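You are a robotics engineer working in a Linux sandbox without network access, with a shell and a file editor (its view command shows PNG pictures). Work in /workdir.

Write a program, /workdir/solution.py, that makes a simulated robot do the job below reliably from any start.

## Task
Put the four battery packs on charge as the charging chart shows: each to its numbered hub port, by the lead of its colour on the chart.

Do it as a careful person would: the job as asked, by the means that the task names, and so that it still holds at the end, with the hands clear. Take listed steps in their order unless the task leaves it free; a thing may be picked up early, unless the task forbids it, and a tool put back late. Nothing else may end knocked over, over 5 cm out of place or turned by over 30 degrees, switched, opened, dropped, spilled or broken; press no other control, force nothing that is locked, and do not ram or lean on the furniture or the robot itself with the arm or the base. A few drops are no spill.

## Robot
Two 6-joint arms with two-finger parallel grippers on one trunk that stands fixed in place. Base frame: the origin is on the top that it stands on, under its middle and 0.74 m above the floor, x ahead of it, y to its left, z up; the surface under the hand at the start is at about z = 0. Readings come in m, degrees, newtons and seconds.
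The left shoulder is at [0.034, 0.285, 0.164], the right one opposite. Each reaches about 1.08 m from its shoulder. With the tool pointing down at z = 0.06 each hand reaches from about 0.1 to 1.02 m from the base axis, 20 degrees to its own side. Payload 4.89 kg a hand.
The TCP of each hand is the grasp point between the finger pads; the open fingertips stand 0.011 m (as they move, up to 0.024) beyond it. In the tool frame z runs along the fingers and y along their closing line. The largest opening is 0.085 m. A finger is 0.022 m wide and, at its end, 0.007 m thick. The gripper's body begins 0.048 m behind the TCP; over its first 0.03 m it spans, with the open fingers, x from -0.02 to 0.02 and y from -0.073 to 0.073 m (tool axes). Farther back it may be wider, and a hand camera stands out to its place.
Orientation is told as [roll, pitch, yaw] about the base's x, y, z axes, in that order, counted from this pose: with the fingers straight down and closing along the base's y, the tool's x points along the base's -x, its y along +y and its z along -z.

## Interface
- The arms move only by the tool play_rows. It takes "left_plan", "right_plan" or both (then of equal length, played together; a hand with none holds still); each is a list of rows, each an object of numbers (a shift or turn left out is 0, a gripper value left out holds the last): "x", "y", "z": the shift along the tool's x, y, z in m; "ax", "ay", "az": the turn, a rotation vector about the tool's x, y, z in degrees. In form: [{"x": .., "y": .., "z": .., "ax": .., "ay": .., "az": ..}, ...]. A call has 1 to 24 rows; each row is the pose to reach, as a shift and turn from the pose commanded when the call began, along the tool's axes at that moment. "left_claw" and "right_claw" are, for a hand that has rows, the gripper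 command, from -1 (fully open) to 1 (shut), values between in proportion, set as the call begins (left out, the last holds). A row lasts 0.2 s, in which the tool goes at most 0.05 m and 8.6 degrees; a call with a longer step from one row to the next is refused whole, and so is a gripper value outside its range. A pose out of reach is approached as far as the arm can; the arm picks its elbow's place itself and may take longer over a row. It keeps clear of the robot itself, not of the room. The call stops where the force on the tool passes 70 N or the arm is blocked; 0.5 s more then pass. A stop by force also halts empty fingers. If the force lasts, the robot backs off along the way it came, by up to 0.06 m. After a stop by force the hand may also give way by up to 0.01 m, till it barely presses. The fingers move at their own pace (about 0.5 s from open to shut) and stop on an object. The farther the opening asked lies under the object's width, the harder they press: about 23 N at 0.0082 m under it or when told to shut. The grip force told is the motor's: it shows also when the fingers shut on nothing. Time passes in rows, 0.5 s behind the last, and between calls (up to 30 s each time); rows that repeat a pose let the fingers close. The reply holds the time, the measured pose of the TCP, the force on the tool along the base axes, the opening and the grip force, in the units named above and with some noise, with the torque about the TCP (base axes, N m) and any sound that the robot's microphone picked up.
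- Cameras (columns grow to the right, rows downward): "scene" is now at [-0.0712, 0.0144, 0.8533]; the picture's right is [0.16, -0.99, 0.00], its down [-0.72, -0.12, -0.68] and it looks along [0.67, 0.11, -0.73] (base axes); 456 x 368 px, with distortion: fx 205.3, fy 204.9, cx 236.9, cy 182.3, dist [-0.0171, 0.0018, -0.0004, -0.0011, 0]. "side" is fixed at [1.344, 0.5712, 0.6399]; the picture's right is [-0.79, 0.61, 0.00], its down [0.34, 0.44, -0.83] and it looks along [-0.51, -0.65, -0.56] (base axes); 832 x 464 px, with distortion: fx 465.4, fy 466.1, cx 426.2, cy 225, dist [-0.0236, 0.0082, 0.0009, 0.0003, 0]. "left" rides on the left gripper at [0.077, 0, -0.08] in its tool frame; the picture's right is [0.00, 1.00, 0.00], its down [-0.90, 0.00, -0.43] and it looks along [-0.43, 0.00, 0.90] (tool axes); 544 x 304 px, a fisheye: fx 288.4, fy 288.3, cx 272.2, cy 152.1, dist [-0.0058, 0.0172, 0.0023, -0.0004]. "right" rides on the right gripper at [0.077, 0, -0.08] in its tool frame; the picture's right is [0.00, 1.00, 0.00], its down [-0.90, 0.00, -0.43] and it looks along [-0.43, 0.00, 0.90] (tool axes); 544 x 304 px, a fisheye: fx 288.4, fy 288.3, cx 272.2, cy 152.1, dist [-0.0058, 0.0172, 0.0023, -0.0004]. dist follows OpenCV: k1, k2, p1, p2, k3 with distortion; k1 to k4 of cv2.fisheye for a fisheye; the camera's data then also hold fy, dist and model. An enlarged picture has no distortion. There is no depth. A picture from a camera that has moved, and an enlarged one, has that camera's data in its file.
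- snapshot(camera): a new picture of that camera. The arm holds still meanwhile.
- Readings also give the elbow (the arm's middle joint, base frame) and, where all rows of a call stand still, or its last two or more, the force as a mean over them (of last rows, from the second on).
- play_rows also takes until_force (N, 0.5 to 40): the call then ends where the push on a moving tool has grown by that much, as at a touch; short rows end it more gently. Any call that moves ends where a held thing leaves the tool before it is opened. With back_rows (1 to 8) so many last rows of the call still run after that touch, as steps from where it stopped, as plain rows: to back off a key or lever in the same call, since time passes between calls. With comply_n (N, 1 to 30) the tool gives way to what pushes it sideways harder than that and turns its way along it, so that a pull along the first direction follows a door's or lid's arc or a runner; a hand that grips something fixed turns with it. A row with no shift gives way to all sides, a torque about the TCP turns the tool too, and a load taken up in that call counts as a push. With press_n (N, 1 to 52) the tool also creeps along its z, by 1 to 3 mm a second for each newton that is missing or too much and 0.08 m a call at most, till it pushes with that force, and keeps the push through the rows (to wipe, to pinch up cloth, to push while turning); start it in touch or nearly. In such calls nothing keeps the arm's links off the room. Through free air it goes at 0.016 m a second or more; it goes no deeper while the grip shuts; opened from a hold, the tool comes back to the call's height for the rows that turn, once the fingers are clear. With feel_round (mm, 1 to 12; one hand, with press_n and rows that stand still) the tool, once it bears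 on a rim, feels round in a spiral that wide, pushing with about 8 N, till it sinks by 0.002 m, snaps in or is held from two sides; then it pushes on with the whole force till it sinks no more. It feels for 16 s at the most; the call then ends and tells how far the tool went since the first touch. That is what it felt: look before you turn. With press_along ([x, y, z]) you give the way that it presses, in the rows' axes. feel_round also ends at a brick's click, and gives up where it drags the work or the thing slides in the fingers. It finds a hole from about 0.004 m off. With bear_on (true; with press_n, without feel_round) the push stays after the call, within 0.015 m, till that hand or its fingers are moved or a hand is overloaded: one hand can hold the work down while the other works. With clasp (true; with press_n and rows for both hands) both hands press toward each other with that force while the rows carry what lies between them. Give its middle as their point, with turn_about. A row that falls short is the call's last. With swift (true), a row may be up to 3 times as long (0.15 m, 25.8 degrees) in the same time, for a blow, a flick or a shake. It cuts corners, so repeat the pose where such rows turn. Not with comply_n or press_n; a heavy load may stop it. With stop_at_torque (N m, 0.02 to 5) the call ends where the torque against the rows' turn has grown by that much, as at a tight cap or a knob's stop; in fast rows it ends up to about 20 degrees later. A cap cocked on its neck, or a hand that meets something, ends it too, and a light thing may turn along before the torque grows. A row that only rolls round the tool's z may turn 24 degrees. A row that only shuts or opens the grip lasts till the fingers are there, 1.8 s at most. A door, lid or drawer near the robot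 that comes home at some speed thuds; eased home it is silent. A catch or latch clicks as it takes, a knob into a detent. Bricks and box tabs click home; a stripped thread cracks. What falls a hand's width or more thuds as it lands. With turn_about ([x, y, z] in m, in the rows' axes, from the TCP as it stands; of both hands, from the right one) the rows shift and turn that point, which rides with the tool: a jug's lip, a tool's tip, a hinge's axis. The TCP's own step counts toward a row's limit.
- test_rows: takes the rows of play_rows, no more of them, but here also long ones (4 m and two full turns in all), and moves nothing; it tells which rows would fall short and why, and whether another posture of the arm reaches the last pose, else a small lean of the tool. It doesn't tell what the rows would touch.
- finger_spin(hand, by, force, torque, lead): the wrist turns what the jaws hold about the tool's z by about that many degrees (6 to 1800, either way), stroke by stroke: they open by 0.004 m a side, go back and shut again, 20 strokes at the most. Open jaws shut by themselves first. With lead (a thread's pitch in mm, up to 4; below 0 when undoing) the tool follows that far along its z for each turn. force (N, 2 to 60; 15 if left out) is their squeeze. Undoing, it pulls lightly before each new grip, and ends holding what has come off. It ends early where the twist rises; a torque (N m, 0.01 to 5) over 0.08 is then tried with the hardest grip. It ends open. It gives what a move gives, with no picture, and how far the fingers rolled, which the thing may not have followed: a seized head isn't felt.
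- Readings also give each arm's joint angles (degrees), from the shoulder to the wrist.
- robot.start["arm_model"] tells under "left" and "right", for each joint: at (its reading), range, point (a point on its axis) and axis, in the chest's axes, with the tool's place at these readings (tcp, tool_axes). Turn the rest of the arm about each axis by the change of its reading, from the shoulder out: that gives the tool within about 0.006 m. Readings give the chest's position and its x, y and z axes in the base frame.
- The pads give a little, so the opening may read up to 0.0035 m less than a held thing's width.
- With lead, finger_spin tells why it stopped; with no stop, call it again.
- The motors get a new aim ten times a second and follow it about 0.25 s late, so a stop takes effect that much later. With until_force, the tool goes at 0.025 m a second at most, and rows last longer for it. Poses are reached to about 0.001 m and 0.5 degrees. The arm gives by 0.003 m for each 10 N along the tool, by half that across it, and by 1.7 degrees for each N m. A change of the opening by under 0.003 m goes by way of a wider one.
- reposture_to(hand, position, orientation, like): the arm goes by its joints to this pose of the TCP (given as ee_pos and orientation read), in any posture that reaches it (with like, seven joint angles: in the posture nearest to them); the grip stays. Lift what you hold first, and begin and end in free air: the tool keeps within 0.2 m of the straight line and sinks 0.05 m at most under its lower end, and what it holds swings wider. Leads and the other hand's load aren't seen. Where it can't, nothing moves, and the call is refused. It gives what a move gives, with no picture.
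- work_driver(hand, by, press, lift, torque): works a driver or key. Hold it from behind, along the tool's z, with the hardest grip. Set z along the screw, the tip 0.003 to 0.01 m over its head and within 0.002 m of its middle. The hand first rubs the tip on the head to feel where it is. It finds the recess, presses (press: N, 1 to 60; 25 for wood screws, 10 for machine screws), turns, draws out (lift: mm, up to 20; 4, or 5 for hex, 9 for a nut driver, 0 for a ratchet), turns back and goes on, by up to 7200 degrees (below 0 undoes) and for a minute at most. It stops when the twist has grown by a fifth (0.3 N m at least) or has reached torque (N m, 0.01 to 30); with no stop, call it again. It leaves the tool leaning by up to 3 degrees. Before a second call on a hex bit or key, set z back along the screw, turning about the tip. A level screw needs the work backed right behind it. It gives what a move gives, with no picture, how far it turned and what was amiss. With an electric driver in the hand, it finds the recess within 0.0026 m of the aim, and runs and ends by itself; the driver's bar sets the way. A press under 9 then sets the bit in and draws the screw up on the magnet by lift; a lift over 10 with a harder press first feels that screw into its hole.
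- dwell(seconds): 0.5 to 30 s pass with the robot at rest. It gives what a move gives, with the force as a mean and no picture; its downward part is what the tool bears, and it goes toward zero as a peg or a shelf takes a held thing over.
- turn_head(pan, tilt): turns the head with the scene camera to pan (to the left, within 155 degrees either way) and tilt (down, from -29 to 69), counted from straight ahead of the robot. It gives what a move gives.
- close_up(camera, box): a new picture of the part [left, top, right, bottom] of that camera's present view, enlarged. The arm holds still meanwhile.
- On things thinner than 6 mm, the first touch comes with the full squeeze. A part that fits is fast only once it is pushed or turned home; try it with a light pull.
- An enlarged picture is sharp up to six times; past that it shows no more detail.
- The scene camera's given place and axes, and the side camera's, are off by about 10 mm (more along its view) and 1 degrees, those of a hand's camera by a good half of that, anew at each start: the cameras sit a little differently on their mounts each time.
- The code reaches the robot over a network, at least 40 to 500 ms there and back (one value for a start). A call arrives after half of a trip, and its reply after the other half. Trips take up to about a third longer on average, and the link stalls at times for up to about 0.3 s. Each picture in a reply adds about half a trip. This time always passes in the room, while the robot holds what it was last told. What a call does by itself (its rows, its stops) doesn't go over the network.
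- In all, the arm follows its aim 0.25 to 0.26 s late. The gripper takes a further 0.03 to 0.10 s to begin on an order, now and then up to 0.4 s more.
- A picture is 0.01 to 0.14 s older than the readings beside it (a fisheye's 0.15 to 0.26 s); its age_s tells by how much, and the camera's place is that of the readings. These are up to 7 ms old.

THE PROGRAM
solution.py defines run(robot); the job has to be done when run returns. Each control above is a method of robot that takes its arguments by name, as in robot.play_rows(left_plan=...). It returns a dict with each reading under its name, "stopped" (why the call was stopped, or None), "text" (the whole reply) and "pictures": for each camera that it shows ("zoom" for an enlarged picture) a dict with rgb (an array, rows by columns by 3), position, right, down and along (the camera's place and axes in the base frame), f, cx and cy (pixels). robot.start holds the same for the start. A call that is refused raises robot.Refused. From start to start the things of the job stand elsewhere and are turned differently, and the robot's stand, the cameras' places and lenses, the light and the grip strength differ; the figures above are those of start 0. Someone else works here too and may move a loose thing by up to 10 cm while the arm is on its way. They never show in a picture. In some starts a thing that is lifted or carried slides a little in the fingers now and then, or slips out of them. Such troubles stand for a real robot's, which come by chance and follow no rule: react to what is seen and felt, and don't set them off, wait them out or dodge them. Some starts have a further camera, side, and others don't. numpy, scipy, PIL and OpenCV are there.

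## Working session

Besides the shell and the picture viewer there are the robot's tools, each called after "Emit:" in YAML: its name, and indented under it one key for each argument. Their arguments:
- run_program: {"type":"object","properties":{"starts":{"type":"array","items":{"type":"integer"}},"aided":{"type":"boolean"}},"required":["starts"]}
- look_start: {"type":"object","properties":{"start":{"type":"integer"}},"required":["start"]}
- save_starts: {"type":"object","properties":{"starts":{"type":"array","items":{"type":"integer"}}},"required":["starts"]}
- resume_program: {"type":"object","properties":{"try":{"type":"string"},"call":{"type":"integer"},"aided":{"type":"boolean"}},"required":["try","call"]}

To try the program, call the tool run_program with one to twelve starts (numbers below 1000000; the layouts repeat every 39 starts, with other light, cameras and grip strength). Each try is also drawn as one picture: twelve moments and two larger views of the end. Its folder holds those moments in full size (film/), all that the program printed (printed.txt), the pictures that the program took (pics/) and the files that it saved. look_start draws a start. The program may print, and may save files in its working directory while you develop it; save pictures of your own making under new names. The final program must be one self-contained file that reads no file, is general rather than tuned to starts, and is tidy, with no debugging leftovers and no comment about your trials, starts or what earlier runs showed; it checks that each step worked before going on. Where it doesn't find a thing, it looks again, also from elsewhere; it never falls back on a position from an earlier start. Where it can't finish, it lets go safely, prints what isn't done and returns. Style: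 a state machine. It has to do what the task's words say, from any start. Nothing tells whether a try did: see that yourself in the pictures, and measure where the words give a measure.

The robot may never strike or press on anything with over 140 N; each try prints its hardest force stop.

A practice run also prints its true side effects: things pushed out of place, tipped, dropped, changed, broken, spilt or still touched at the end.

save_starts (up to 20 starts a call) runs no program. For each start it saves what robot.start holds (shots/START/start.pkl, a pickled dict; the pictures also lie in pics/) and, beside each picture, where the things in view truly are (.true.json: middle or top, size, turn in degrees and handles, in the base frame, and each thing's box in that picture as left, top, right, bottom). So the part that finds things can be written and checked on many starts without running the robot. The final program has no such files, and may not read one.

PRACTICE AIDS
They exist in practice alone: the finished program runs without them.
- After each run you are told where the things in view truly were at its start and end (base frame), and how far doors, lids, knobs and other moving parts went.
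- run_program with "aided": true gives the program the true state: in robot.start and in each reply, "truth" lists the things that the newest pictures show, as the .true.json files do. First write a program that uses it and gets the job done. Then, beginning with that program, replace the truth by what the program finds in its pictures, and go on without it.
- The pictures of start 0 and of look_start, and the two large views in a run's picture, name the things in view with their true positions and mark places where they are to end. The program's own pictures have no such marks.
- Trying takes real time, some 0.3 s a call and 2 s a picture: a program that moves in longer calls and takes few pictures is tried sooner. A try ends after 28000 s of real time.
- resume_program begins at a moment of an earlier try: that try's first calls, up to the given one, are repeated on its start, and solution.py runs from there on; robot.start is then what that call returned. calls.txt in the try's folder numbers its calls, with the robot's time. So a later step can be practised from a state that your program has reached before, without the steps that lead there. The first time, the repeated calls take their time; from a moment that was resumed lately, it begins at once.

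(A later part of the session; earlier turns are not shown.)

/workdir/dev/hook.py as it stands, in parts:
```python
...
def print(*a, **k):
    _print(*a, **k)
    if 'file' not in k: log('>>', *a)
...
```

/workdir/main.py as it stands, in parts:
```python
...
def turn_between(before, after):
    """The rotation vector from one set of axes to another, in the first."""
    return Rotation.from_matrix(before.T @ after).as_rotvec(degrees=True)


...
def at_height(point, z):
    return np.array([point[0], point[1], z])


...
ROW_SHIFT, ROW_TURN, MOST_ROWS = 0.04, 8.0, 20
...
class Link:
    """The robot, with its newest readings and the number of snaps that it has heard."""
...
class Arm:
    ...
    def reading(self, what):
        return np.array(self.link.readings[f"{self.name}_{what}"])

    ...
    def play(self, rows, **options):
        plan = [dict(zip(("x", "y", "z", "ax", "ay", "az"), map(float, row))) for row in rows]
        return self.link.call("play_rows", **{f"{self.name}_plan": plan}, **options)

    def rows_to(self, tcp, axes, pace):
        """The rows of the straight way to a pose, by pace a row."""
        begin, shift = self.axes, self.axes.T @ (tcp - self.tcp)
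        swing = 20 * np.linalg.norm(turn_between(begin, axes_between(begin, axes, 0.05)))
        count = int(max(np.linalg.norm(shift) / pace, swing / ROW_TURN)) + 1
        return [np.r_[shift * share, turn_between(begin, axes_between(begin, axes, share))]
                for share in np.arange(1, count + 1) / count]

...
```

Emit:
run_program:
  starts: [112,113,114,115,116,117,118,119,120,121,122,123]

```text
start 112: the program ran to its end; ended at 852 s after 572 calls; force stops 0; side effects: none; picture: runs/023_start112/film.png
truly, at the start (base frame, m): green lead middle [0.93, -0.2, 0.002]; large green plug middle [0.829, -0.105, 0.005], turned 73.0 degrees; small green plug middle [0.794, -0.224, 0.004], turned 73.0 degrees; red lead middle [0.976, -0.422, 0.002]; large red plug middle [0.868, -0.336, 0.005], turned 78.0 degrees; small red plug middle [0.843, -0.458, 0.004], turned 78.0 degrees; yellow lead middle [0.969, 0.317, 0.002]; large yellow plug middle [0.859, 0.233, 0.005], turned 100.0 degrees; small yellow plug middle [0.837, 0.355, 0.004], turned 100.0 degrees; blue lead middle [0.95, 0.105, 0.002]; large blue plug middle [0.831, 0.035, 0.005], turned 93.0 degrees; small blue plug middle [0.823, 0.159, 0.004], turned 93.0 degrees; charging chart middle [0.473, -0.084, 0.133], turned 90.0 degrees; battery pack middle [0.66, -0.25, 0.028], turned 90.0 degrees; battery pack middle [0.66, -0.36, 0.028], turned 90.0 degrees; battery pack middle [0.66, 0.26, 0.028], turned 90.0 degrees
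truly, at the end (base frame, m): green lead middle [0.854, -0.23, 0.014]; large green plug middle [0.744, -0.104, 0.028], turned 90.0 degrees; small green plug middle [0.744, -0.36, 0.028], turned 90.0 degrees; red lead middle [0.859, -0.148, 0.012]; large red plug middle [0.744, -0.032, 0.028], turned 90.0 degrees; small red plug middle [0.744, -0.25, 0.028], turned 90.0 degrees; yellow lead middle [0.86, 0.041, 0.014]; large yellow plug middle [0.744, -0.068, 0.028], turned 90.0 degrees; small yellow plug middle [0.744, 0.151, 0.028], turned 90.0 degrees; blue lead middle [0.859, 0.148, 0.012]; large blue plug middle [0.744, 0.04, 0.028], turned 90.0 degrees; small blue plug middle [0.744, 0.26, 0.028], turned 90.0 degrees; charging chart middle [0.473, -0.084, 0.133], turned 90.0 degrees; battery pack middle [0.66, 0.26, 0.028], turned 90.0 degrees; battery pack middle [0.66, -0.25, 0.028], turned 90.0 degrees; battery pack middle [0.659, -0.36, 0.028], turned 90.0 degrees
truly, parts that move: brown snack box left back ear turns from 90 (shut) to 0 (open) degrees: 0 at the start, 0 to 0 on the way, 0 at the end; brown snack box left side turns from 90 (shut) to 0 (open) degrees: 0 at the start, 0 to 0 on the way, 0 at the end
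chart: pack A by the green lead to port 2, pack B by the red lead to port 4, pack C by the yellow lead to port 3, pack D by the blue lead to port 6
all packs are on charge as the chart shows

start 113: the program ran to its end; ended at 1088 s after 667 calls; force stops 0; side effects: none; picture: runs/023_start113/film.png
truly, at the start (base frame, m): green lead middle [0.935, -0.202, 0.002]; large green plug middle [0.81, -0.134, 0.005], turned 85.0 degrees; small green plug middle [0.814, -0.254, 0.004], turned 88.0 degrees; red lead middle [0.996, -0.314, 0.003]; large red plug middle [0.878, -0.293, 0.005], turned 113.0 degrees; small red plug middle [0.881, -0.414, 0.004], turned 116.0 degrees; yellow lead middle [0.958, 0.252, 0.002]; large yellow plug middle [0.822, 0.23, 0.005], turned 72.0 degrees; small yellow plug middle [0.86, 0.348, 0.004], turned 72.0 degrees; blue lead middle [0.926, 0.054, 0.002]; large blue plug middle [0.865, -0.071, 0.005], turned 127.0 degrees; small blue plug middle [0.79, 0.029, 0.004], turned 127.0 degrees; battery pack middle [0.66, -0.25, 0.028], turned 90.0 degrees; battery pack middle [0.66, -0.36, 0.028], turned 90.0 degrees; charging chart middle [0.468, -0.037, 0.133], turned 90.0 degrees; battery pack middle [0.66, 0.26, 0.028], turned 90.0 degrees
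truly, at the end (base frame, m): green lead middle [0.854, -0.23, 0.012]; large green plug middle [0.744, -0.104, 0.028], turned 90.0 degrees; small green plug middle [0.744, -0.36, 0.028], turned 90.0 degrees; red lead middle [0.86, -0.143, 0.013]; large red plug middle [0.744, -0.032, 0.028], turned 90.0 degrees; small red plug middle [0.744, -0.25, 0.028], turned 90.0 degrees; yellow lead middle [0.854, 0.063, 0.012]; large yellow plug middle [0.744, -0.068, 0.028], turned 91.0 degrees; small yellow plug middle [0.744, 0.15, 0.028], turned 90.0 degrees; blue lead middle [0.854, 0.126, 0.015]; large blue plug middle [0.744, 0.039, 0.029], turned 90.0 degrees; small blue plug middle [0.744, 0.26, 0.028], turned 90.0 degrees; battery pack middle [0.66, 0.26, 0.028], turned 90.0 degrees; battery pack middle [0.66, -0.25, 0.028], turned 90.0 degrees; battery pack middle [0.659, -0.36, 0.028], turned 90.0 degrees; battery pack middle [0.66, 0.15, 0.028], turned 90.0 degrees
truly, parts that move: brown snack box left back ear turns from 90 (shut) to 0 (open) degrees: 0 at the start, 0 to 0 on the way, 0 at the end; brown snack box left side turns from 90 (shut) to 0 (open) degrees: 0 at the start, 0 to 0 on the way, 0 at the end
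chart: pack A by the green lead to port 2, pack B by the red lead to port 4, pack C by the yellow lead to port 3, pack D by the blue lead to port 6
all packs are on charge as the chart shows

start 114: the program ran to its end; ended at 702 s after 508 calls; force stops 0; side effects: none; picture: runs/023_start114/film.png
truly, at the start (base frame, m): green lead middle [0.948, -0.081, 0.002]; large green plug middle [0.814, -0.048, 0.005], turned 103.0 degrees; small green plug middle [0.842, -0.169, 0.004], turned 103.0 degrees; red lead middle [0.979, -0.411, 0.002]; large red plug middle [0.882, -0.312, 0.005], turned 71.0 degrees; small red plug middle [0.843, -0.429, 0.004], turned 71.0 degrees; yellow lead middle [0.958, 0.216, 0.002]; large yellow plug middle [0.827, 0.172, 0.005], turned 82.0 degrees; small yellow plug middle [0.844, 0.294, 0.004], turned 82.0 degrees; blue lead middle [0.92, 0.046, 0.002]; large blue plug middle [0.791, -0.005, 0.005], turned 85.0 degrees; small blue plug middle [0.802, 0.118, 0.004], turned 85.0 degrees; charging chart middle [0.463, -0.019, 0.133], turned 90.0 degrees; battery pack middle [0.66, 0.15, 0.028], turned 90.0 degrees; battery pack middle [0.66, -0.25, 0.028], turned 90.0 degrees; battery pack middle [0.66, 0.26, 0.028], turned 90.0 degrees
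truly, at the end (base frame, m): green lead middle [0.854, -0.231, 0.014]; large green plug middle [0.744, -0.104, 0.028], turned 90.0 degrees; small green plug middle [0.744, -0.36, 0.028], turned 90.0 degrees; red lead middle [0.859, -0.148, 0.012]; large red plug middle [0.744, -0.032, 0.028], turned 90.0 degrees; small red plug middle [0.744, -0.25, 0.028], turned 90.0 degrees; yellow lead middle [0.857, 0.055, 0.015]; large yellow plug middle [0.744, -0.068, 0.028], turned 90.0 degrees; small yellow plug middle [0.744, 0.15, 0.028], turned 90.0 degrees; blue lead middle [0.853, 0.128, 0.012]; large blue plug middle [0.744, 0.04, 0.028], turned 90.0 degrees; small blue plug middle [0.744, 0.26, 0.028], turned 90.0 degrees; battery pack middle [0.66, 0.26, 0.028], turned 90.0 degrees; battery pack middle [0.659, -0.25, 0.028], turned 90.0 degrees; battery pack middle [0.659, -0.36, 0.028], turned 90.0 degrees; battery pack middle [0.66, 0.15, 0.028], turned 90.0 degrees
truly, parts that move: brown snack box left back ear turns from 90 (shut) to 0 (open) degrees: 0 at the start, 0 to 0 on the way, 0 at the end; brown snack box left side turns from 90 (shut) to 0 (open) degrees: 0 at the start, 0 to 0 on the way, 0 at the end
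chart: pack A by the green lead to port 2, pack B by the red lead to port 4, pack C by the yellow lead to port 3, pack D by the blue lead to port 6
all packs are on charge as the chart shows

start 115: the program ran to its end; ended at 87 s after 62 calls; force stops 0; side effects: none; picture: runs/023_start115/film.png
truly, at the start (base frame, m): green lead middle [0.929, -0.048, 0.002]; large green plug middle [0.801, -0.004, 0.005], turned 96.0 degrees; small green plug middle [0.812, -0.119, 0.004], turned 96.0 degrees; red lead middle [0.982, -0.232, 0.002]; large red plug middle [0.866, -0.157, 0.005], turned 84.0 degrees; small red plug middle [0.854, -0.28, 0.004], turned 84.0 degrees; yellow lead middle [0.938, 0.369, 0.002]; large yellow plug middle [0.815, 0.305, 0.005], turned 91.0 degrees; small yellow plug middle [0.813, 0.429, 0.004], turned 91.0 degrees; blue lead middle [0.962, 0.093, 0.002]; large blue plug middle [0.832, 0.125, 0.005], turned 55.0 degrees; small blue plug middle [0.874, 0.168, 0.004], turned 74.0 degrees; charging chart middle [0.469, 0.088, 0.133], turned 89.0 degrees; battery pack middle [0.66, 0.25, 0.028], turned 90.0 degrees; battery pack middle [0.66, -0.26, 0.028], turned 90.0 degrees; battery pack middle [0.66, 0.36, 0.028], turned 90.0 degrees
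truly, at the end (base frame, m): green lead middle [0.929, -0.048, 0.002]; large green plug middle [0.801, -0.004, 0.005], turned 96.0 degrees; small green plug middle [0.812, -0.119, 0.004], turned 96.0 degrees; red lead middle [0.982, -0.232, 0.002]; large red plug middle [0.866, -0.157, 0.005], turned 84.0 degrees; small red plug middle [0.854, -0.28, 0.004], turned 84.0 degrees; yellow lead middle [0.938, 0.369, 0.002]; large yellow plug middle [0.815, 0.305, 0.005], turned 91.0 degrees; small yellow plug middle [0.813, 0.429, 0.004], turned 91.0 degrees; blue lead middle [0.962, 0.093, 0.002]; large blue plug middle [0.832, 0.125, 0.005], turned 55.0 degrees; small blue plug middle [0.874, 0.168, 0.004], turned 74.0 degrees; charging chart middle [0.469, 0.088, 0.133], turned 89.0 degrees; battery pack middle [0.66, -0.26, 0.028], turned 90.0 degrees; battery pack middle [0.66, 0.25, 0.028], turned 90.0 degrees; battery pack middle [0.66, 0.36, 0.028], turned 90.0 degrees
chart: pack A by the green lead to port 2, pack B by the red lead to port 4, pack C by the yellow lead to port 3, pack D by the blue lead to port 6
read_plan: the right hand fell short of its aim
survey: the right hand fell short of its aim
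survey: the right hand fell short of its aim
survey: the right hand fell short of its aim
survey: the right hand fell short of its aim
survey: the right hand fell short of its aim
tidy_up: the right hand fell short of its aim
tidy_up: the right hand fell short of its aim
tidy_up: the right hand fell short of its aim
tidy_up: the right hand fell short of its aim
tidy_up: the right hand fell short of its aim
tidy_up: the right hand fell short of its aim
not done: the large green plug is not in port 2
not done: the small green plug is not in pack A
not done: the large red plug is not in port 4
not done: the small red plug is not in pack B
not done: the large yellow plug is not in port 3
not done: the small yellow plug is not in pack C
not done: the large blue plug is not in port 6
not done: the small blue plug is not in pack D

start 116: the program ran to its end; ended at 863 s after 588 calls; force stops 0; side effects: none; picture: runs/023_start116/film.png
truly, at the start (base frame, m): green lead middle [0.957, -0.077, 0.002]; large green plug middle [0.82, -0.054, 0.005], turned 107.0 degrees; small green plug middle [0.857, -0.172, 0.004], turned 107.0 degrees; red lead middle [0.883, -0.483, 0.002]; large red plug middle [0.793, -0.377, 0.005], turned 67.0 degrees; small red plug middle [0.745, -0.491, 0.004], turned 67.0 degrees; yellow lead middle [0.94, 0.294, 0.002]; large yellow plug middle [0.838, 0.2, 0.005], turned 106.0 degrees; small yellow plug middle [0.804, 0.32, 0.004], turned 106.0 degrees; blue lead middle [0.975, 0.1, 0.002]; large blue plug middle [0.899, -0.016, 0.005], turned 120.0 degrees; small blue plug middle [0.837, 0.092, 0.004], turned 120.0 degrees; battery pack middle [0.66, 0.15, 0.028], turned 90.0 degrees; charging chart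 middle [0.469, -0.014, 0.133], turned 91.0 degrees; battery pack middle [0.66, 0.26, 0.028], turned 90.0 degrees; battery pack middle [0.66, -0.25, 0.028], turned 90.0 degrees
truly, at the end (base frame, m): green lead middle [0.854, -0.229, 0.012]; large green plug middle [0.744, -0.104, 0.028], turned 90.0 degrees; small green plug middle [0.744, -0.359, 0.028], turned 90.0 degrees; red lead middle [0.86, -0.144, 0.013]; large red plug middle [0.744, -0.032, 0.028], turned 90.0 degrees; small red plug middle [0.744, -0.25, 0.028], turned 90.0 degrees; yellow lead middle [0.857, 0.058, 0.015]; large yellow plug middle [0.744, -0.068, 0.028], turned 90.0 degrees; small yellow plug middle [0.744, 0.15, 0.028], turned 90.0 degrees; blue lead middle [0.854, 0.128, 0.012]; large blue plug middle [0.744, 0.04, 0.028], turned 90.0 degrees; small blue plug middle [0.744, 0.26, 0.028], turned 90.0 degrees; battery pack middle [0.66, 0.26, 0.028], turned 90.0 degrees; battery pack middle [0.659, -0.25, 0.028], turned 90.0 degrees; battery pack middle [0.66, -0.36, 0.028], turned 90.0 degrees; battery pack middle [0.66, 0.15, 0.028], turned 90.0 degrees
truly, parts that move: brown snack box left back ear turns from 90 (shut) to 0 (open) degrees: 0 at the start, 0 to 0 on the way, 0 at the end; brown snack box left side turns from 90 (shut) to 0 (open) degrees: 0 at the start, 0 to 0 on the way, 0 at the end
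chart: pack A by the green lead to port 2, pack B by the red lead to port 4, pack C by the yellow lead to port 3, pack D by the blue lead to port 6
all packs are on charge as the chart shows

start 117: the program ran to its end; ended at 955 s after 544 calls; force stops 0; side effects: none; picture: runs/023_start117/film.png
truly, at the start (base frame, m): green lead middle [0.982, -0.127, 0.002]; large green plug middle [0.853, -0.076, 0.005], turned 95.0 degrees; small green plug middle [0.864, -0.199, 0.004], turned 95.0 degrees; red lead middle [0.914, -0.327, 0.002]; large red plug middle [0.777, -0.311, 0.005], turned 110.0 degrees; small red plug middle [0.82, -0.427, 0.004], turned 110.0 degrees; yellow lead middle [0.978, 0.205, 0.002]; large yellow plug middle [0.843, 0.233, 0.005], turned 52.0 degrees; small yellow plug middle [0.92, 0.33, 0.004], turned 52.0 degrees; blue lead middle [0.921, 0.066, 0.002]; large blue plug middle [0.801, -0.004, 0.005], turned 93.0 degrees; small blue plug middle [0.794, 0.12, 0.004], turned 93.0 degrees; charging chart middle [0.471, -0.022, 0.133], turned 92.0 degrees; battery pack middle [0.66, -0.25, 0.028], turned 90.0 degrees; battery pack middle [0.66, 0.15, 0.028], turned 90.0 degrees; battery pack middle [0.66, -0.36, 0.028], turned 90.0 degrees
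truly, at the end (base frame, m): green lead middle [0.852, -0.221, 0.013]; large green plug middle [0.744, -0.104, 0.028], turned 90.0 degrees; small green plug middle [0.744, -0.36, 0.028], turned 90.0 degrees; red lead middle [0.854, -0.163, 0.014]; large red plug middle [0.744, -0.032, 0.028], turned 90.0 degrees; small red plug middle [0.744, -0.25, 0.028], turned 90.0 degrees; yellow lead middle [0.859, 0.039, 0.013]; large yellow plug middle [0.744, -0.068, 0.028], turned 90.0 degrees; small yellow plug middle [0.744, 0.151, 0.028], turned 90.0 degrees; blue lead middle [0.86, 0.151, 0.013]; large blue plug middle [0.744, 0.04, 0.028], turned 90.0 degrees; small blue plug middle [0.744, 0.26, 0.028], turned 90.0 degrees; battery pack middle [0.66, -0.25, 0.028], turned 90.0 degrees; battery pack middle [0.66, 0.26, 0.028], turned 90.0 degrees; battery pack middle [0.659, -0.36, 0.028], turned 90.0 degrees; battery pack middle [0.66, 0.15, 0.028], turned 90.0 degrees
truly, parts that move: brown snack box left back ear turns from 90 (shut) to 0 (open) degrees: 0 at the start, 0 to 0 on the way, 0 at the end; brown snack box left side turns from 90 (shut) to 0 (open) degrees: 0 at the start, 0 to 0 on the way, 0 at the end
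chart: pack A by the green lead to port 2, pack B by the red lead to port 4, pack C by the yellow lead to port 3, pack D by the blue lead to port 6
all packs are on charge as the chart shows

start 118: the program ran to its end; ended at 737 s after 526 calls; force stops 0; side effects: none; picture: runs/023_start118/film.png
truly, at the start (base frame, m): green lead middle [0.969, -0.076, 0.002]; large green plug middle [0.835, -0.042, 0.005], turned 102.0 degrees; small green plug middle [0.862, -0.163, 0.004], turned 102.0 degrees; red lead middle [0.969, -0.342, 0.002]; large red plug middle [0.835, -0.304, 0.005], turned 101.0 degrees; small red plug middle [0.859, -0.426, 0.004], turned 101.0 degrees; yellow lead middle [0.903, 0.336, 0.002]; large yellow plug middle [0.818, 0.227, 0.005], turned 115.0 degrees; small yellow plug middle [0.765, 0.339, 0.004], turned 115.0 degrees; blue lead middle [0.946, 0.111, 0.002]; large blue plug middle [0.844, 0.018, 0.005], turned 106.0 degrees; small blue plug middle [0.81, 0.137, 0.004], turned 106.0 degrees; battery pack middle [0.66, 0.15, 0.028], turned 90.0 degrees; charging chart middle [0.461, -0.05, 0.133], turned 90.0 degrees; battery pack middle [0.66, 0.26, 0.028], turned 90.0 degrees; battery pack middle [0.66, -0.25, 0.028], turned 90.0 degrees
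truly, at the end (base frame, m): green lead middle [0.852, -0.221, 0.012]; large green plug middle [0.744, -0.104, 0.028], turned 90.0 degrees; small green plug middle [0.744, -0.36, 0.028], turned 90.0 degrees; red lead middle [0.855, -0.158, 0.014]; large red plug middle [0.744, -0.032, 0.028], turned 90.0 degrees; small red plug middle [0.744, -0.25, 0.028], turned 90.0 degrees; yellow lead middle [0.86, 0.04, 0.014]; large yellow plug middle [0.744, -0.068, 0.028], turned 90.0 degrees; small yellow plug middle [0.744, 0.15, 0.028], turned 90.0 degrees; blue lead middle [0.859, 0.153, 0.012]; large blue plug middle [0.744, 0.04, 0.028], turned 90.0 degrees; small blue plug middle [0.744, 0.26, 0.028], turned 90.0 degrees; battery pack middle [0.659, -0.25, 0.028], turned 90.0 degrees; battery pack middle [0.66, 0.26, 0.028], turned 90.0 degrees; battery pack middle [0.659, -0.36, 0.028], turned 90.0 degrees; charging chart middle [0.461, -0.05, 0.133], turned 90.0 degrees
truly, parts that move: brown snack box left back ear turns from 90 (shut) to 0 (open) degrees: 0 at the start, 0 to 0 on the way, 0 at the end; brown snack box left side turns from 90 (shut) to 0 (open) degrees: 0 at the start, 0 to 0 on the way, 0 at the end
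chart: pack A by the green lead to port 2, pack B by the red lead to port 4, pack C by the yellow lead to port 3, pack D by the blue lead to port 6
all packs are on charge as the chart shows

start 119: the program ran to its end; ended at 1103 s after 605 calls; force stops 0; side effects: none; picture: runs/023_start119/film.png
truly, at the start (base frame, m): green lead middle [0.962, -0.172, 0.002]; large green plug middle [0.876, -0.064, 0.005], turned 65.0 degrees; small green plug middle [0.824, -0.176, 0.004], turned 65.0 degrees; red lead middle [0.928, -0.361, 0.002]; large red plug middle [0.829, -0.265, 0.005], turned 73.0 degrees; small red plug middle [0.792, -0.383, 0.004], turned 73.0 degrees; yellow lead middle [0.978, 0.289, 0.002]; large yellow plug middle [0.874, 0.198, 0.005], turned 105.0 degrees; small yellow plug middle [0.843, 0.318, 0.004], turned 105.0 degrees; blue lead middle [0.939, 0.145, 0.002]; large blue plug middle [0.858, 0.037, 0.005], turned 120.0 degrees; small blue plug middle [0.797, 0.145, 0.004], turned 120.0 degrees; battery pack middle [0.66, 0.15, 0.028], turned 90.0 degrees; battery pack middle [0.66, 0.26, 0.028], turned 90.0 degrees; charging chart middle [0.461, -0.05, 0.133], turned 90.0 degrees; battery pack middle [0.66, -0.25, 0.028], turned 90.0 degrees
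truly, at the end (base frame, m): green lead middle [0.853, -0.221, 0.015]; large green plug middle [0.744, -0.104, 0.028], turned 90.0 degrees; small green plug middle [0.744, -0.359, 0.028], turned 90.0 degrees; red lead middle [0.855, -0.158, 0.012]; large red plug middle [0.744, -0.032, 0.028], turned 90.0 degrees; small red plug middle [0.744, -0.25, 0.028], turned 90.0 degrees; yellow lead middle [0.855, 0.064, 0.015]; large yellow plug middle [0.744, -0.068, 0.029], turned 90.0 degrees; small yellow plug middle [0.744, 0.15, 0.028], turned 90.0 degrees; blue lead middle [0.854, 0.126, 0.012]; large blue plug middle [0.744, 0.04, 0.028], turned 90.0 degrees; small blue plug middle [0.744, 0.26, 0.028], turned 90.0 degrees; battery pack middle [0.66, -0.25, 0.028], turned 90.0 degrees; battery pack middle [0.66, 0.26, 0.028], turned 90.0 degrees; battery pack middle [0.66, -0.36, 0.028], turned 90.0 degrees; charging chart middle [0.461, -0.05, 0.133], turned 90.0 degrees
truly, parts that move: brown snack box left back ear turns from 90 (shut) to 0 (open) degrees: 0 at the start, 0 to 0 on the way, 0 at the end; brown snack box left side turns from 90 (shut) to 0 (open) degrees: 0 at the start, 0 to 0 on the way, 0 at the end; brown snack box left front ear turns from 90 (shut) to 0 (open) degrees: -0 at the start, -0 to -0 on the way, -0 at the end
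chart: pack A by the green lead to port 2, pack B by the red lead to port 4, pack C by the yellow lead to port 3, pack D by the blue lead to port 6
all packs are on charge as the chart shows

start 120: the program ran to its end; ended at 793 s after 548 calls; force stops 0; side effects: none; picture: runs/023_start120/film.png
truly, at the start (base frame, m): green lead middle [0.95, -0.226, 0.003]; large green plug middle [0.872, -0.113, 0.005], turned 59.0 degrees; small green plug middle [0.813, -0.22, 0.004], turned 62.0 degrees; red lead middle [0.902, -0.339, 0.003]; large red plug middle [0.781, -0.272, 0.005], turned 84.0 degrees; small red plug middle [0.776, -0.394, 0.004], turned 85.0 degrees; yellow lead middle [0.972, 0.249, 0.002]; large yellow plug middle [0.834, 0.249, 0.005], turned 63.0 degrees; small yellow plug middle [0.89, 0.36, 0.004], turned 63.0 degrees; blue lead middle [0.924, -0.029, 0.002]; large blue plug middle [0.786, -0.033, 0.005], turned 65.0 degrees; small blue plug middle [0.839, 0.079, 0.004], turned 65.0 degrees; charging chart middle [0.469, -0.01, 0.133], turned 92.0 degrees; battery pack middle [0.66, -0.25, 0.028], turned 90.0 degrees; battery pack middle [0.66, 0.15, 0.028], turned 90.0 degrees; battery pack middle [0.66, 0.26, 0.028], turned 90.0 degrees
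truly, at the end (base frame, m): green lead middle [0.854, -0.233, 0.012]; large green plug middle [0.744, -0.104, 0.028], turned 90.0 degrees; small green plug middle [0.744, -0.36, 0.028], turned 90.0 degrees; red lead middle [0.86, -0.141, 0.013]; large red plug middle [0.744, -0.032, 0.028], turned 90.0 degrees; small red plug middle [0.744, -0.25, 0.028], turned 90.0 degrees; yellow lead middle [0.859, 0.046, 0.013]; large yellow plug middle [0.744, -0.068, 0.028], turned 90.0 degrees; small yellow plug middle [0.744, 0.151, 0.028], turned 90.0 degrees; blue lead middle [0.859, 0.148, 0.013]; large blue plug middle [0.744, 0.04, 0.028], turned 90.0 degrees; small blue plug middle [0.744, 0.26, 0.028], turned 90.0 degrees; battery pack middle [0.66, 0.26, 0.028], turned 90.0 degrees; battery pack middle [0.66, -0.25, 0.028], turned 90.0 degrees; battery pack middle [0.66, -0.36, 0.028], turned 90.0 degrees; battery pack middle [0.66, 0.15, 0.028], turned 90.0 degrees
truly, parts that move: brown snack box left back ear turns from 90 (shut) to 0 (open) degrees: 0 at the start, 0 to 0 on the way, 0 at the end; brown snack box left side turns from 90 (shut) to 0 (open) degrees: 0 at the start, 0 to 0 on the way, 0 at the end
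chart: pack A by the green lead to port 2, pack B by the red lead to port 4, pack C by the yellow lead to port 3, pack D by the blue lead to port 6
all packs are on charge as the chart shows

start 121: the program ran to its end; ended at 1066 s after 623 calls; force stops 0; side effects: none; picture: runs/023_start121/film.png
truly, at the start (base frame, m): green lead middle [0.941, -0.096, 0.002]; large green plug middle [0.813, -0.096, 0.005], turned 127.0 degrees; small green plug middle [0.855, -0.214, 0.004], turned 117.0 degrees; red lead middle [0.96, -0.363, 0.002]; large red plug middle [0.865, -0.263, 0.005], turned 70.0 degrees; small red plug middle [0.823, -0.379, 0.004], turned 70.0 degrees; yellow lead middle [0.899, 0.345, 0.002]; large yellow plug middle [0.798, 0.251, 0.005], turned 106.0 degrees; small yellow plug middle [0.763, 0.37, 0.004], turned 106.0 degrees; blue lead middle [0.975, 0.041, 0.003]; large blue plug middle [0.905, -0.095, 0.005], turned 132.0 degrees; small blue plug middle [0.839, 0.045, 0.004], turned 117.0 degrees; battery pack middle [0.66, 0.26, 0.028], turned 90.0 degrees; battery pack middle [0.66, 0.15, 0.028], turned 90.0 degrees; battery pack middle [0.66, -0.36, 0.028], turned 90.0 degrees; battery pack middle [0.66, -0.25, 0.028], turned 90.0 degrees
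truly, at the end (base frame, m): green lead middle [0.853, -0.221, 0.013]; large green plug middle [0.744, -0.104, 0.028], turned 90.0 degrees; small green plug middle [0.744, -0.36, 0.028], turned 90.0 degrees; red lead middle [0.854, -0.164, 0.015]; large red plug middle [0.744, -0.032, 0.028], turned 90.0 degrees; small red plug middle [0.744, -0.25, 0.028], turned 90.0 degrees; yellow lead middle [0.849, 0.069, 0.013]; large yellow plug middle [0.744, -0.068, 0.028], turned 90.0 degrees; small yellow plug middle [0.744, 0.15, 0.028], turned 90.0 degrees; blue lead middle [0.857, 0.14, 0.014]; large blue plug middle [0.744, 0.04, 0.028], turned 90.0 degrees; small blue plug middle [0.744, 0.259, 0.028], turned 90.0 degrees; charging chart middle [0.47, -0.086, 0.133], turned 91.0 degrees; battery pack middle [0.66, 0.259, 0.028], turned 90.0 degrees; battery pack middle [0.659, -0.25, 0.028], turned 90.0 degrees; battery pack middle [0.659, -0.36, 0.028], turned 90.0 degrees
truly, parts that move: brown snack box left back ear turns from 90 (shut) to 0 (open) degrees: 0 at the start, 0 to 0 on the way, 0 at the end; brown snack box left side turns from 90 (shut) to 0 (open) degrees: 0 at the start, 0 to 0 on the way, 0 at the end; brown snack box left front ear turns from 90 (shut) to 0 (open) degrees: -0 at the start, -0 to -0 on the way, -0 at the end
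chart: pack A by the green lead to port 2, pack B by the red lead to port 4, pack C by the yellow lead to port 3, pack D by the blue lead to port 6
all packs are on charge as the chart shows

start 122: the program ran to its end; ended at 891 s after 588 calls; force stops 0; side effects: none; picture: runs/023_start122/film.png
truly, at the start (base frame, m): green lead middle [0.944, -0.129, 0.002]; large green plug middle [0.833, -0.048, 0.005], turned 81.0 degrees; small green plug middle [0.813, -0.17, 0.004], turned 81.0 degrees; red lead middle [1.029, -0.32, 0.001]; large red plug middle [0.914, -0.243, 0.005], turned 83.0 degrees; small red plug middle [0.9, -0.366, 0.004], turned 83.0 degrees; yellow lead middle [0.919, 0.355, 0.002]; large yellow plug middle [0.827, 0.252, 0.005], turned 111.0 degrees; small yellow plug middle [0.782, 0.368, 0.004], turned 111.0 degrees; blue lead middle [0.906, 0.095, 0.002]; large blue plug middle [0.775, 0.052, 0.005], turned 81.0 degrees; small blue plug middle [0.794, 0.174, 0.004], turned 81.0 degrees; charging chart middle [0.47, -0.052, 0.133], turned 92.0 degrees; battery pack middle [0.66, 0.15, 0.028], turned 90.0 degrees; battery pack middle [0.66, -0.25, 0.028], turned 90.0 degrees; battery pack middle [0.66, 0.26, 0.028], turned 90.0 degrees
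truly, at the end (base frame, m): green lead middle [0.854, -0.234, 0.013]; large green plug middle [0.744, -0.104, 0.028], turned 90.0 degrees; small green plug middle [0.744, -0.361, 0.028], turned 90.0 degrees; red lead middle [0.86, -0.138, 0.012]; large red plug middle [0.744, -0.032, 0.028], turned 90.0 degrees; small red plug middle [0.744, -0.249, 0.028], turned 90.0 degrees; yellow lead middle [0.86, 0.044, 0.014]; large yellow plug middle [0.744, -0.068, 0.028], turned 90.0 degrees; small yellow plug middle [0.744, 0.151, 0.028], turned 90.0 degrees; blue lead middle [0.859, 0.144, 0.012]; large blue plug middle [0.744, 0.04, 0.028], turned 90.0 degrees; small blue plug middle [0.744, 0.26, 0.028], turned 90.0 degrees; battery pack middle [0.66, -0.25, 0.028], turned 90.0 degrees; battery pack middle [0.66, 0.26, 0.028], turned 90.0 degrees; charging chart middle [0.47, -0.052, 0.133], turned 92.0 degrees; battery pack middle [0.66, -0.36, 0.028], turned 90.0 degrees
truly, parts that move: brown snack box left back ear turns from 90 (shut) to 0 (open) degrees: 0 at the start, 0 to 0 on the way, 0 at the end; brown snack box left side turns from 90 (shut) to 0 (open) degrees: 0 at the start, 0 to 0 on the way, 0 at the end; brown snack box left front ear turns from 90 (shut) to 0 (open) degrees: -0 at the start, -0 to -0 on the way, -0 at the end
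chart: pack A by the green lead to port 2, pack B by the red lead to port 4, pack C by the yellow lead to port 3, pack D by the blue lead to port 6
all packs are on charge as the chart shows

start 123: the program ran to its end; ended at 1406 s after 806 calls; force stops 0; side effects: none; picture: runs/023_start123/film.png
truly, at the start (base frame, m): green lead middle [0.917, -0.129, 0.002]; large green plug middle [0.796, -0.062, 0.005], turned 88.0 degrees; small green plug middle [0.791, -0.186, 0.004], turned 88.0 degrees; red lead middle [0.997, -0.319, 0.002]; large red plug middle [0.859, -0.305, 0.005], turned 111.0 degrees; small red plug middle [0.904, -0.421, 0.004], turned 111.0 degrees; yellow lead middle [0.99, 0.184, 0.002]; large yellow plug middle [0.882, 0.099, 0.005], turned 106.0 degrees; small yellow plug middle [0.857, 0.219, 0.004], turned 102.0 degrees; blue lead middle [0.919, 0.16, 0.003]; large blue plug middle [0.835, 0.063, 0.005], turned 107.0 degrees; small blue plug middle [0.771, 0.179, 0.004], turned 102.0 degrees; battery pack middle [0.66, 0.15, 0.028], turned 90.0 degrees; charging chart middle [0.47, -0.075, 0.133], turned 92.0 degrees; battery pack middle [0.66, 0.26, 0.028], turned 90.0 degrees; battery pack middle [0.66, -0.25, 0.028], turned 90.0 degrees
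truly, at the end (base frame, m): green lead middle [0.854, -0.234, 0.014]; large green plug middle [0.744, -0.104, 0.028], turned 90.0 degrees; small green plug middle [0.744, -0.36, 0.028], turned 90.0 degrees; red lead middle [0.859, -0.139, 0.012]; large red plug middle [0.744, -0.032, 0.028], turned 90.0 degrees; small red plug middle [0.744, -0.251, 0.028], turned 90.0 degrees; yellow lead middle [0.854, 0.065, 0.015]; large yellow plug middle [0.744, -0.068, 0.028], turned 90.0 degrees; small yellow plug middle [0.744, 0.15, 0.028], turned 90.0 degrees; blue lead middle [0.854, 0.128, 0.012]; large blue plug middle [0.744, 0.04, 0.028], turned 90.0 degrees; small blue plug middle [0.744, 0.259, 0.028], turned 90.0 degrees; charging chart middle [0.47, -0.075, 0.133], turned 92.0 degrees; battery pack middle [0.66, 0.26, 0.028], turned 90.0 degrees; battery pack middle [0.66, -0.25, 0.028], turned 90.0 degrees; battery pack middle [0.659, -0.36, 0.028], turned 90.0 degrees
truly, parts that move: brown snack box left back ear turns from 90 (shut) to 0 (open) degrees: 0 at the start, 0 to 0 on the way, 0 at the end; brown snack box left side turns from 90 (shut) to 0 (open) degrees: 0 at the start, 0 to 0 on the way, 0 at the end
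chart: pack A by the green lead to port 2, pack B by the red lead to port 4, pack C by the yellow lead to port 3, pack D by the blue lead to port 6
all packs are on charge as the chart shows
```

View /workdir/runs/023_start115/film.png

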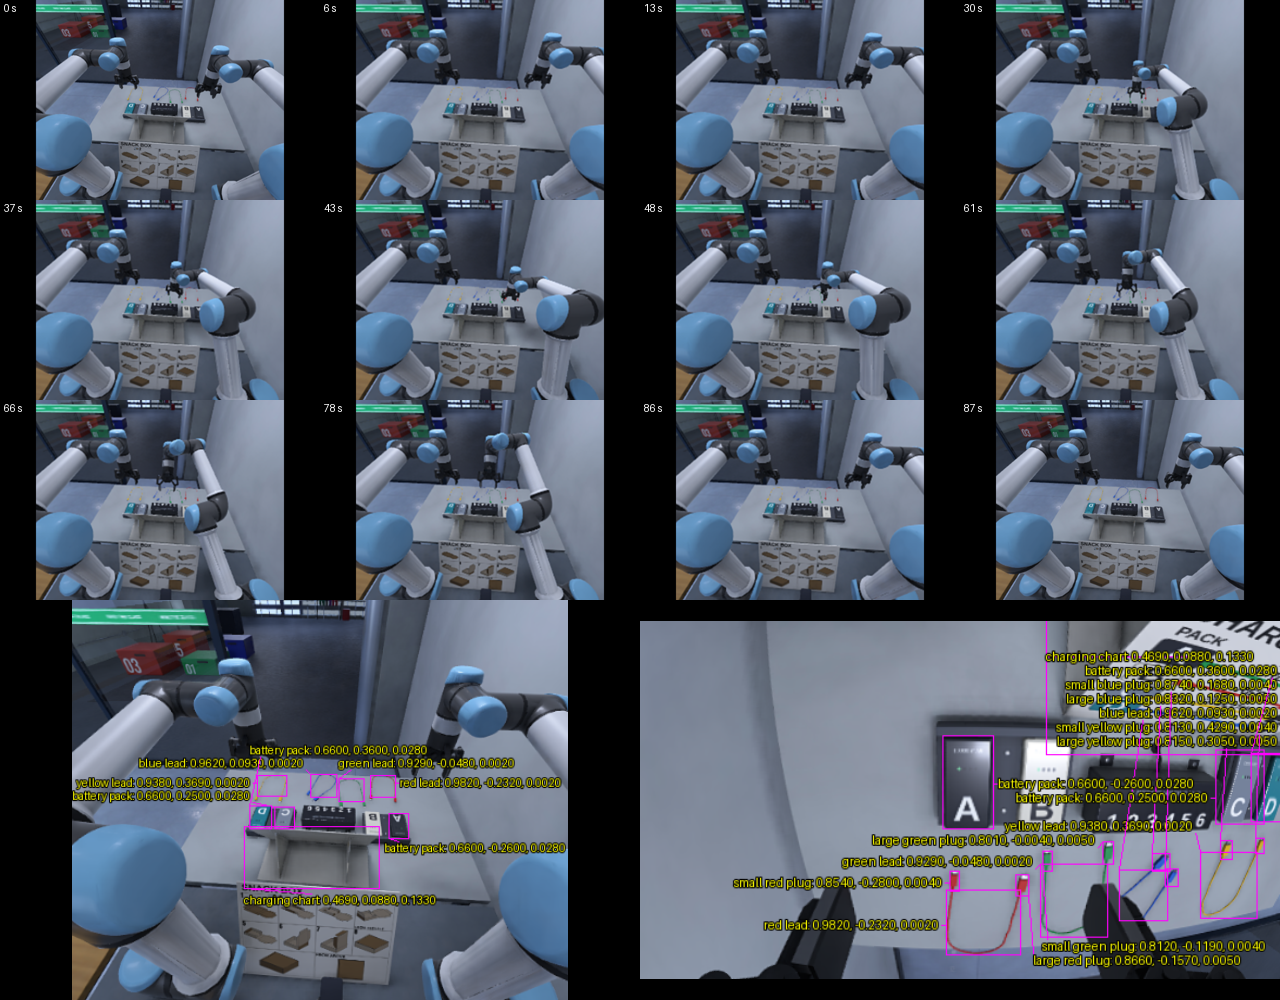

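```bash
cd /workdir && cut -c1-260 runs/023_start115/calls.txt | sed -n 15,70p; cat dev/hook.py
```

```text
15 26.0 s dwell
16 26.1 s snapshot
17 28.6 s play_rows
18 29.8 s dwell
19 29.9 s snapshot
20 33.1 s play_rows
21 34.2 s dwell
22 34.4 s snapshot
23 37.2 s play_rows
24 38.3 s dwell
25 38.5 s snapshot
26 43.3 s play_rows
27 44.1 s play_rows
28 45.2 s dwell
29 45.4 s snapshot
30 48.4 s play_rows
31 49.6 s dwell
32 49.8 s snapshot
33 52.7 s play_rows
34 60.8 s play_rows
35 61.9 s dwell
36 62.1 s snapshot
37 63.8 s play_rows
38 64.7 s play_rows
39 65.5 s play_rows
40 66.3 s play_rows
41 67.2 s play_rows
42 68.0 s play_rows
43 68.9 s play_rows
44 69.7 s play_rows
45 70.6 s play_rows
46 71.4 s play_rows
47 72.2 s play_rows
48 73.1 s play_rows
49 73.9 s play_rows
50 74.8 s play_rows
51 75.6 s play_rows
52 76.5 s play_rows
53 77.3 s play_rows
54 78.1 s play_rows
55 79.1 s play_rows
56 79.9 s play_rows
57 80.8 s play_rows
58 81.6 s play_rows
59 82.4 s play_rows
60 83.3 s play_rows
61 85.6 s play_rows
62 86.5 s play_rows


# ======== practice only ========
import pickle, time, traceback
np.set_printoptions(precision=4, suppress=True, linewidth=200)
_LOG = open('log.txt', 'w'); _KNOWN = {}; _N = [0]; _STATE = ['']; _VIEWS = {}
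def log(*a): print(*a, file=_LOG, flush=True)
_print = print
def print(*a, **k):
    _print(*a, **k)
    if 'file' not in k: log('>>', *a)
_call = Link.call
def call(self, control, **k):
    r = _call(self, control, **k); _N[0] += 1
    for t in r.get('truth', []): _KNOWN[t['name']] = t
    x = [l for l in r['text'].split('\n') if 'heard' in l or 'leant' in l or 'felt' in l or 'feel' in l]
    if x or (r.get('stopped') and 'as much as was asked' not in r['stopped']): log('      !', _N[0], control, (r.get('stopped') or '').split('; the commanded')[0].replace('the force on the tool changed by as much as was asked', 'touch'), x)
    return r
Link.call = call
_VF = open('views.pkl', 'wb')
def _save(*a): pickle.dump(a, _VF); _VF.flush()
_look = Arm.look
def look(self, *a):
    v = _look(self, *a)
    tag = '%03d_%s' % (_N[0], _STATE[0])
    _save(tag, dict(pictures=v.pictures, tcp=v.tcp, axes=v.axes, mount=v.mount, truth={k: t for k, t in _KNOWN.items()}, extra={})); _VIEWS['last'] = tag
    return v
Arm.look = look
_push = Arm.push
def push(self, shift, force, **k):
    p = self.tcp; r = _push(self, shift, force, **k)
    log('      push', _N[0], (shift * 1000).round(1), force, 'from', p, 'went', ((self.tcp - p) * 1000).round(1), 'F', self.reading('wrist_force'), r, 'gap', self.gap)
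    return r
Arm.push = push
_JOB = []
_move = Arm.move
def move(self, tcp, axes=None, **k):
    j = _JOB[0]; ax = self.axes if axes is None else axes
    if j.row and _STATE[0] not in ('make_room', 'tidy_up') and distance(tcp, self.tcp) > .03:
        c = [self.clearance(self.tcp + s * (tcp - self.tcp), axes_between(self.axes, ax, s), j.obstacles(j.leaflet)) for s in np.linspace(0, 1, 5)]
        if min(c) < .007: log('      tight', _N[0], self.tcp, tcp, np.round(np.array(c) * 1000))
    p0 = self.tcp
    try: return _move(self, tcp, axes, **k)
    except Trouble: log('      MOVE', p0, '->', tcp, 'yaw', tool_yaw(ax), 'now', self.tcp, turn_between(self.axes, ax), self.link.readings['text'][:300].replace('\n', ' ')); raise
Arm.move = lambda self, tcp, axes=None, pace=ROW_SHIFT: move(self, tcp, axes, pace=pace)
def _nm(p): return p.colour[0] + p.kind.name[0].upper()
def _truth(plug):
    t = _KNOWN.get(str(plug))
    if not t: return ''
    yaw = t['yaw'] - 90; c = np.array(t['centre']) + heading(yaw) * (plug.kind.tip[0] - 0.008) / 2
    return 'true %s yaw %.0f tilt %s z %s' % (c, yaw, t['tilt'], t['foot_top_z'])
_fis = find_in_socket
def find_in_socket(view, seat, step):
    p = _fis(view, seat, step)
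    log('      socket', _nm(seat), 'dy %.2f' % (seat.middle[1] - view.tcp[1]), p and '%s yaw %.1f m%.2f' % (((p.middle - seat.middle) * 1000)[:2].round(1), p.yaw, p.match), _truth(seat))
    return p
_up = uppermost
def uppermost(view, point, *c):
    r = _up(view, point, *c); log('      uppermost', _N[0], point, c, r); return r
def _trace(name):
    f = getattr(Job, name)
    def g(self):
        _STATE[0] = name; t0 = time.process_time()
        log('[%d t=%.0f] %s %s' % (_N[0], self.link.readings['time_s'], name, self.arm.name))
        r = f(self)
        if name == 'overview':
            log('      loose', ['%s %.3f %.3f %.0f m%.2f' % (_nm(p), *p.middle[:2], p.yaw, p.match) for l in self.leads.values() for p in l.plugs if not p.home], 'latched', sorted(c[0] + k.name[0].upper() for c, k in self.latched), 'cpu %.1f' % (time.process_time() - t0))
            if _VIEWS: _save(_VIEWS['last'], dict(extra={c: l.line for c, l in self.leads.items()}))
        if name == 'choose':
            c = self.planner.best(self.lay, self.arm)
            log('      X', [('%s/%s%+d@%.2f,%.2f' % (x.upper[0], x.lower[0], x.side, x.along_upper, x.along_lower)) for p in self.lay.crossings for x in p])
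            log('      W', self.lay.twist, 'course %.1f' % c.cost, ' '.join('%s%s%s' % (_nm(s.plug), s.arm.name[0] if s.arm else '?', '(%.1f)' % s.hardship if s.hardship > .3 else '') for s in c.steps), 'W', c.twist, '->', r.__name__, self.plug and _nm(self.plug), self.goal and not self.goal.home and self.goal.middle, 'cpu %.1f' % (time.process_time() - t0))
        if name == 'inspect_socket' and not self.plug.home: log('      RESEAT', _nm(self.plug))
        if name.startswith('inspect') and not self.plug.home:
            g_ = self.grip; log('      %s %s yaw %.1f m%.2f' % (_nm(self.plug), self.plug.middle, self.plug.yaw, self.plug.match), _truth(self.plug), '| grip back %.3f yaw %.0f tilt %d w %.3f raised %.3f draw %.3f' % ((g_.point - self.plug.middle) @ heading(self.plug.yaw), g_.yaw, g_.tilt, g_.width, g_.raised, g_.draw), 'direct' if self.goal.home else 'shift to %s' % self.goal.middle)
        if name == 'grasp': log('      gap', self.arm.gap, self.arm.reading('finger_force'), 'offset', self.offset)
        if name in ('make_room', 'tidy_up', 'look_for_leaflet'): log('      ', self.leaflet)
        if name == 'survey': log('      ', self.hub, self.facing, self.arm.mount, {k: v[:2] for k, v in self.labels.items() if k in LETTERS})
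        return r
    g.__name__ = name; setattr(Job, name, g)
for _n in 'look_for_leaflet survey read_plan assign_sockets make_room overview check_crossings choose inspect inspect_socket grasp press_home pull_out lift carry insert release lay_down recover tidy_up'.split():
    if hasattr(Job, _n): _trace(_n)
def run(robot):
    try: _JOB.append(Job(robot)); _JOB[0].run()
    except Exception: log(traceback.format_exc()); raise
    finally: import resource; log('peak MB', resource.getrusage(resource.RUSAGE_SELF).ru_maxrss // 1024, 'cpu', time.process_time())
```

```bash
cd /workdir && cat > solution.py <<'EOF'
EOF
cat main.py > solution.py; cat >> solution.py <<'EOF'


def run(robot):
    np.set_printoptions(precision=4, suppress=True)
    print(robot.start["text"][:900])
    class L(Link):
        pass
    link = Link(robot)
    arm = Arm.__new__(Arm); arm.link, arm.name, arm.side = link, "right", -1
    print("tcp", arm.tcp, arm.reading("orientation"), arm.reading("joint angles"))
    goal, axes = at_height(arm.tcp, 0.4), arm.axes
    for i in range(3):
        r = arm.play(arm.rows_to(goal, axes, ROW_SHIFT))
        print(i, "tcp", arm.tcp, "goal", goal, turn_between(arm.axes, axes), arm.reading("joint angles"))
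        print(r["text"][:500])
EOF
```

```text
(no output)
```

Emit:
resume_program:
  try: "023_start115"
  call: 36

```text
start 115: the program ran to its end; ended at 65 s after 3 calls; force stops 0; side effects: none; picture: runs/024_start115/film.png
truly, at the start (base frame, m): green lead middle [0.929, -0.048, 0.002]; large green plug middle [0.801, -0.004, 0.005], turned 96.0 degrees; small green plug middle [0.812, -0.119, 0.004], turned 96.0 degrees; red lead middle [0.982, -0.232, 0.002]; large red plug middle [0.866, -0.157, 0.005], turned 84.0 degrees; small red plug middle [0.854, -0.28, 0.004], turned 84.0 degrees; yellow lead middle [0.938, 0.369, 0.002]; large yellow plug middle [0.815, 0.305, 0.005], turned 91.0 degrees; small yellow plug middle [0.813, 0.429, 0.004], turned 91.0 degrees; blue lead middle [0.962, 0.093, 0.002]; large blue plug middle [0.832, 0.125, 0.005], turned 55.0 degrees; small blue plug middle [0.874, 0.168, 0.004], turned 74.0 degrees; charging chart middle [0.469, 0.088, 0.133], turned 89.0 degrees; battery pack middle [0.66, 0.25, 0.028], turned 90.0 degrees; battery pack middle [0.66, -0.26, 0.028], turned 90.0 degrees; battery pack middle [0.66, 0.36, 0.028], turned 90.0 degrees
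truly, at the end (base frame, m): green lead middle [0.929, -0.048, 0.002]; large green plug middle [0.801, -0.004, 0.005], turned 96.0 degrees; small green plug middle [0.812, -0.119, 0.004], turned 96.0 degrees; red lead middle [0.982, -0.232, 0.002]; large red plug middle [0.866, -0.157, 0.005], turned 84.0 degrees; small red plug middle [0.854, -0.28, 0.004], turned 84.0 degrees; yellow lead middle [0.938, 0.369, 0.002]; large yellow plug middle [0.815, 0.305, 0.005], turned 91.0 degrees; small yellow plug middle [0.813, 0.429, 0.004], turned 91.0 degrees; blue lead middle [0.962, 0.093, 0.002]; large blue plug middle [0.832, 0.125, 0.005], turned 55.0 degrees; small blue plug middle [0.874, 0.168, 0.004], turned 74.0 degrees; charging chart middle [0.469, 0.088, 0.133], turned 89.0 degrees; battery pack middle [0.66, -0.15, 0.028], turned 90.0 degrees; battery pack middle [0.66, 0.25, 0.028], turned 90.0 degrees; battery pack middle [0.66, 0.36, 0.028], turned 90.0 degrees
taken
tcp [0.5805 0.0294 0.2799] [-0.1 34.7 -0.4] [24.6 48.6  0.  28.5 45.  76.2 21. ]
0 tcp [0.5798 0.029  0.3321] goal [0.5805 0.0294 0.4   ] [ 0.      0.1    -0.0002] [24.6 56.4  0.   5.4 29.8 76.2 21. ]
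time_s: 62.8
left_ee_pos: [0.56, 0.27, 0.3999]
left_orientation: [0.0, -0.1, 0.0]
left_wrist_force: [-0.5, -0.7, 0.0]
left_ft_torque: [-0.03, 0.01, -0.03]
left_finger_gap: 0.085
left_finger_force: 0.1
left_joint angles: [1.8, 2.1, 0.0, 80.1, 82.3, 90.0, 1.8]
left_elbow: [0.0767, 0.4129, 0.5886]
right_ee_pos: [0.5798, 0.029, 0.3321]
right_orientation: [-0.1, 34.6, -0.4]
right_wrist_force: [0.3, 0.4, -0.3]
right_ft_torque: [0.02, -0.02, 0.04]
right_finger_gap: 0.0849
right_finger_force: 0.0
right_
1 tcp [0.5787 0.029  0.3351] goal [0.5805 0.0294 0.4   ] [ 0.      0.1    -0.0002] [24.6 58.   0.   1.6 27.6 76.2 21. ]
time_s: 63.6
left_ee_pos: [0.56, 0.2698, 0.3999]
left_orientation: [0.0, -0.1, 0.0]
left_wrist_force: [0.3, -0.2, 0.5]
left_ft_torque: [-0.02, -0.02, 0.0]
left_finger_gap: 0.085
left_finger_force: 0.2
left_joint angles: [1.8, 2.1, 0.0, 80.1, 82.3, 90.0, 1.8]
left_elbow: [0.0755, 0.4117, 0.5889]
right_ee_pos: [0.5787, 0.029, 0.3351]
right_orientation: [-0.1, 34.6, -0.4]
right_wrist_force: [-0.2, 0.0, -0.2]
right_ft_torque: [0.0, 0.0, 0.03]
right_finger_gap: 0.0849
right_finger_force: 0.0
right_jo
2 tcp [0.5773 0.0278 0.3385] goal [0.5805 0.0294 0.4   ] [ 0.1     0.1    -0.0001] [24.6 58.   0.   1.2 27.1 76.1 21. ]
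time_s: 64.5
left_ee_pos: [0.5599, 0.2698, 0.3999]
left_orientation: [0.0, -0.1, 0.0]
left_wrist_force: [0.1, 0.0, -0.3]
left_ft_torque: [0.01, -0.01, 0.03]
left_finger_gap: 0.085
left_finger_force: 0.1
left_joint angles: [1.8, 2.1, 0.0, 80.1, 82.3, 90.0, 1.8]
left_elbow: [0.0755, 0.4117, 0.5889]
right_ee_pos: [0.5773, 0.0278, 0.3385]
right_orientation: [0.0, 34.6, -0.4]
right_wrist_force: [0.8, 0.3, -0.3]
right_ft_torque: [-0.07, -0.02, 0.02]
right_finger_gap: 0.0849
right_finger_force: 0.1
rig
```

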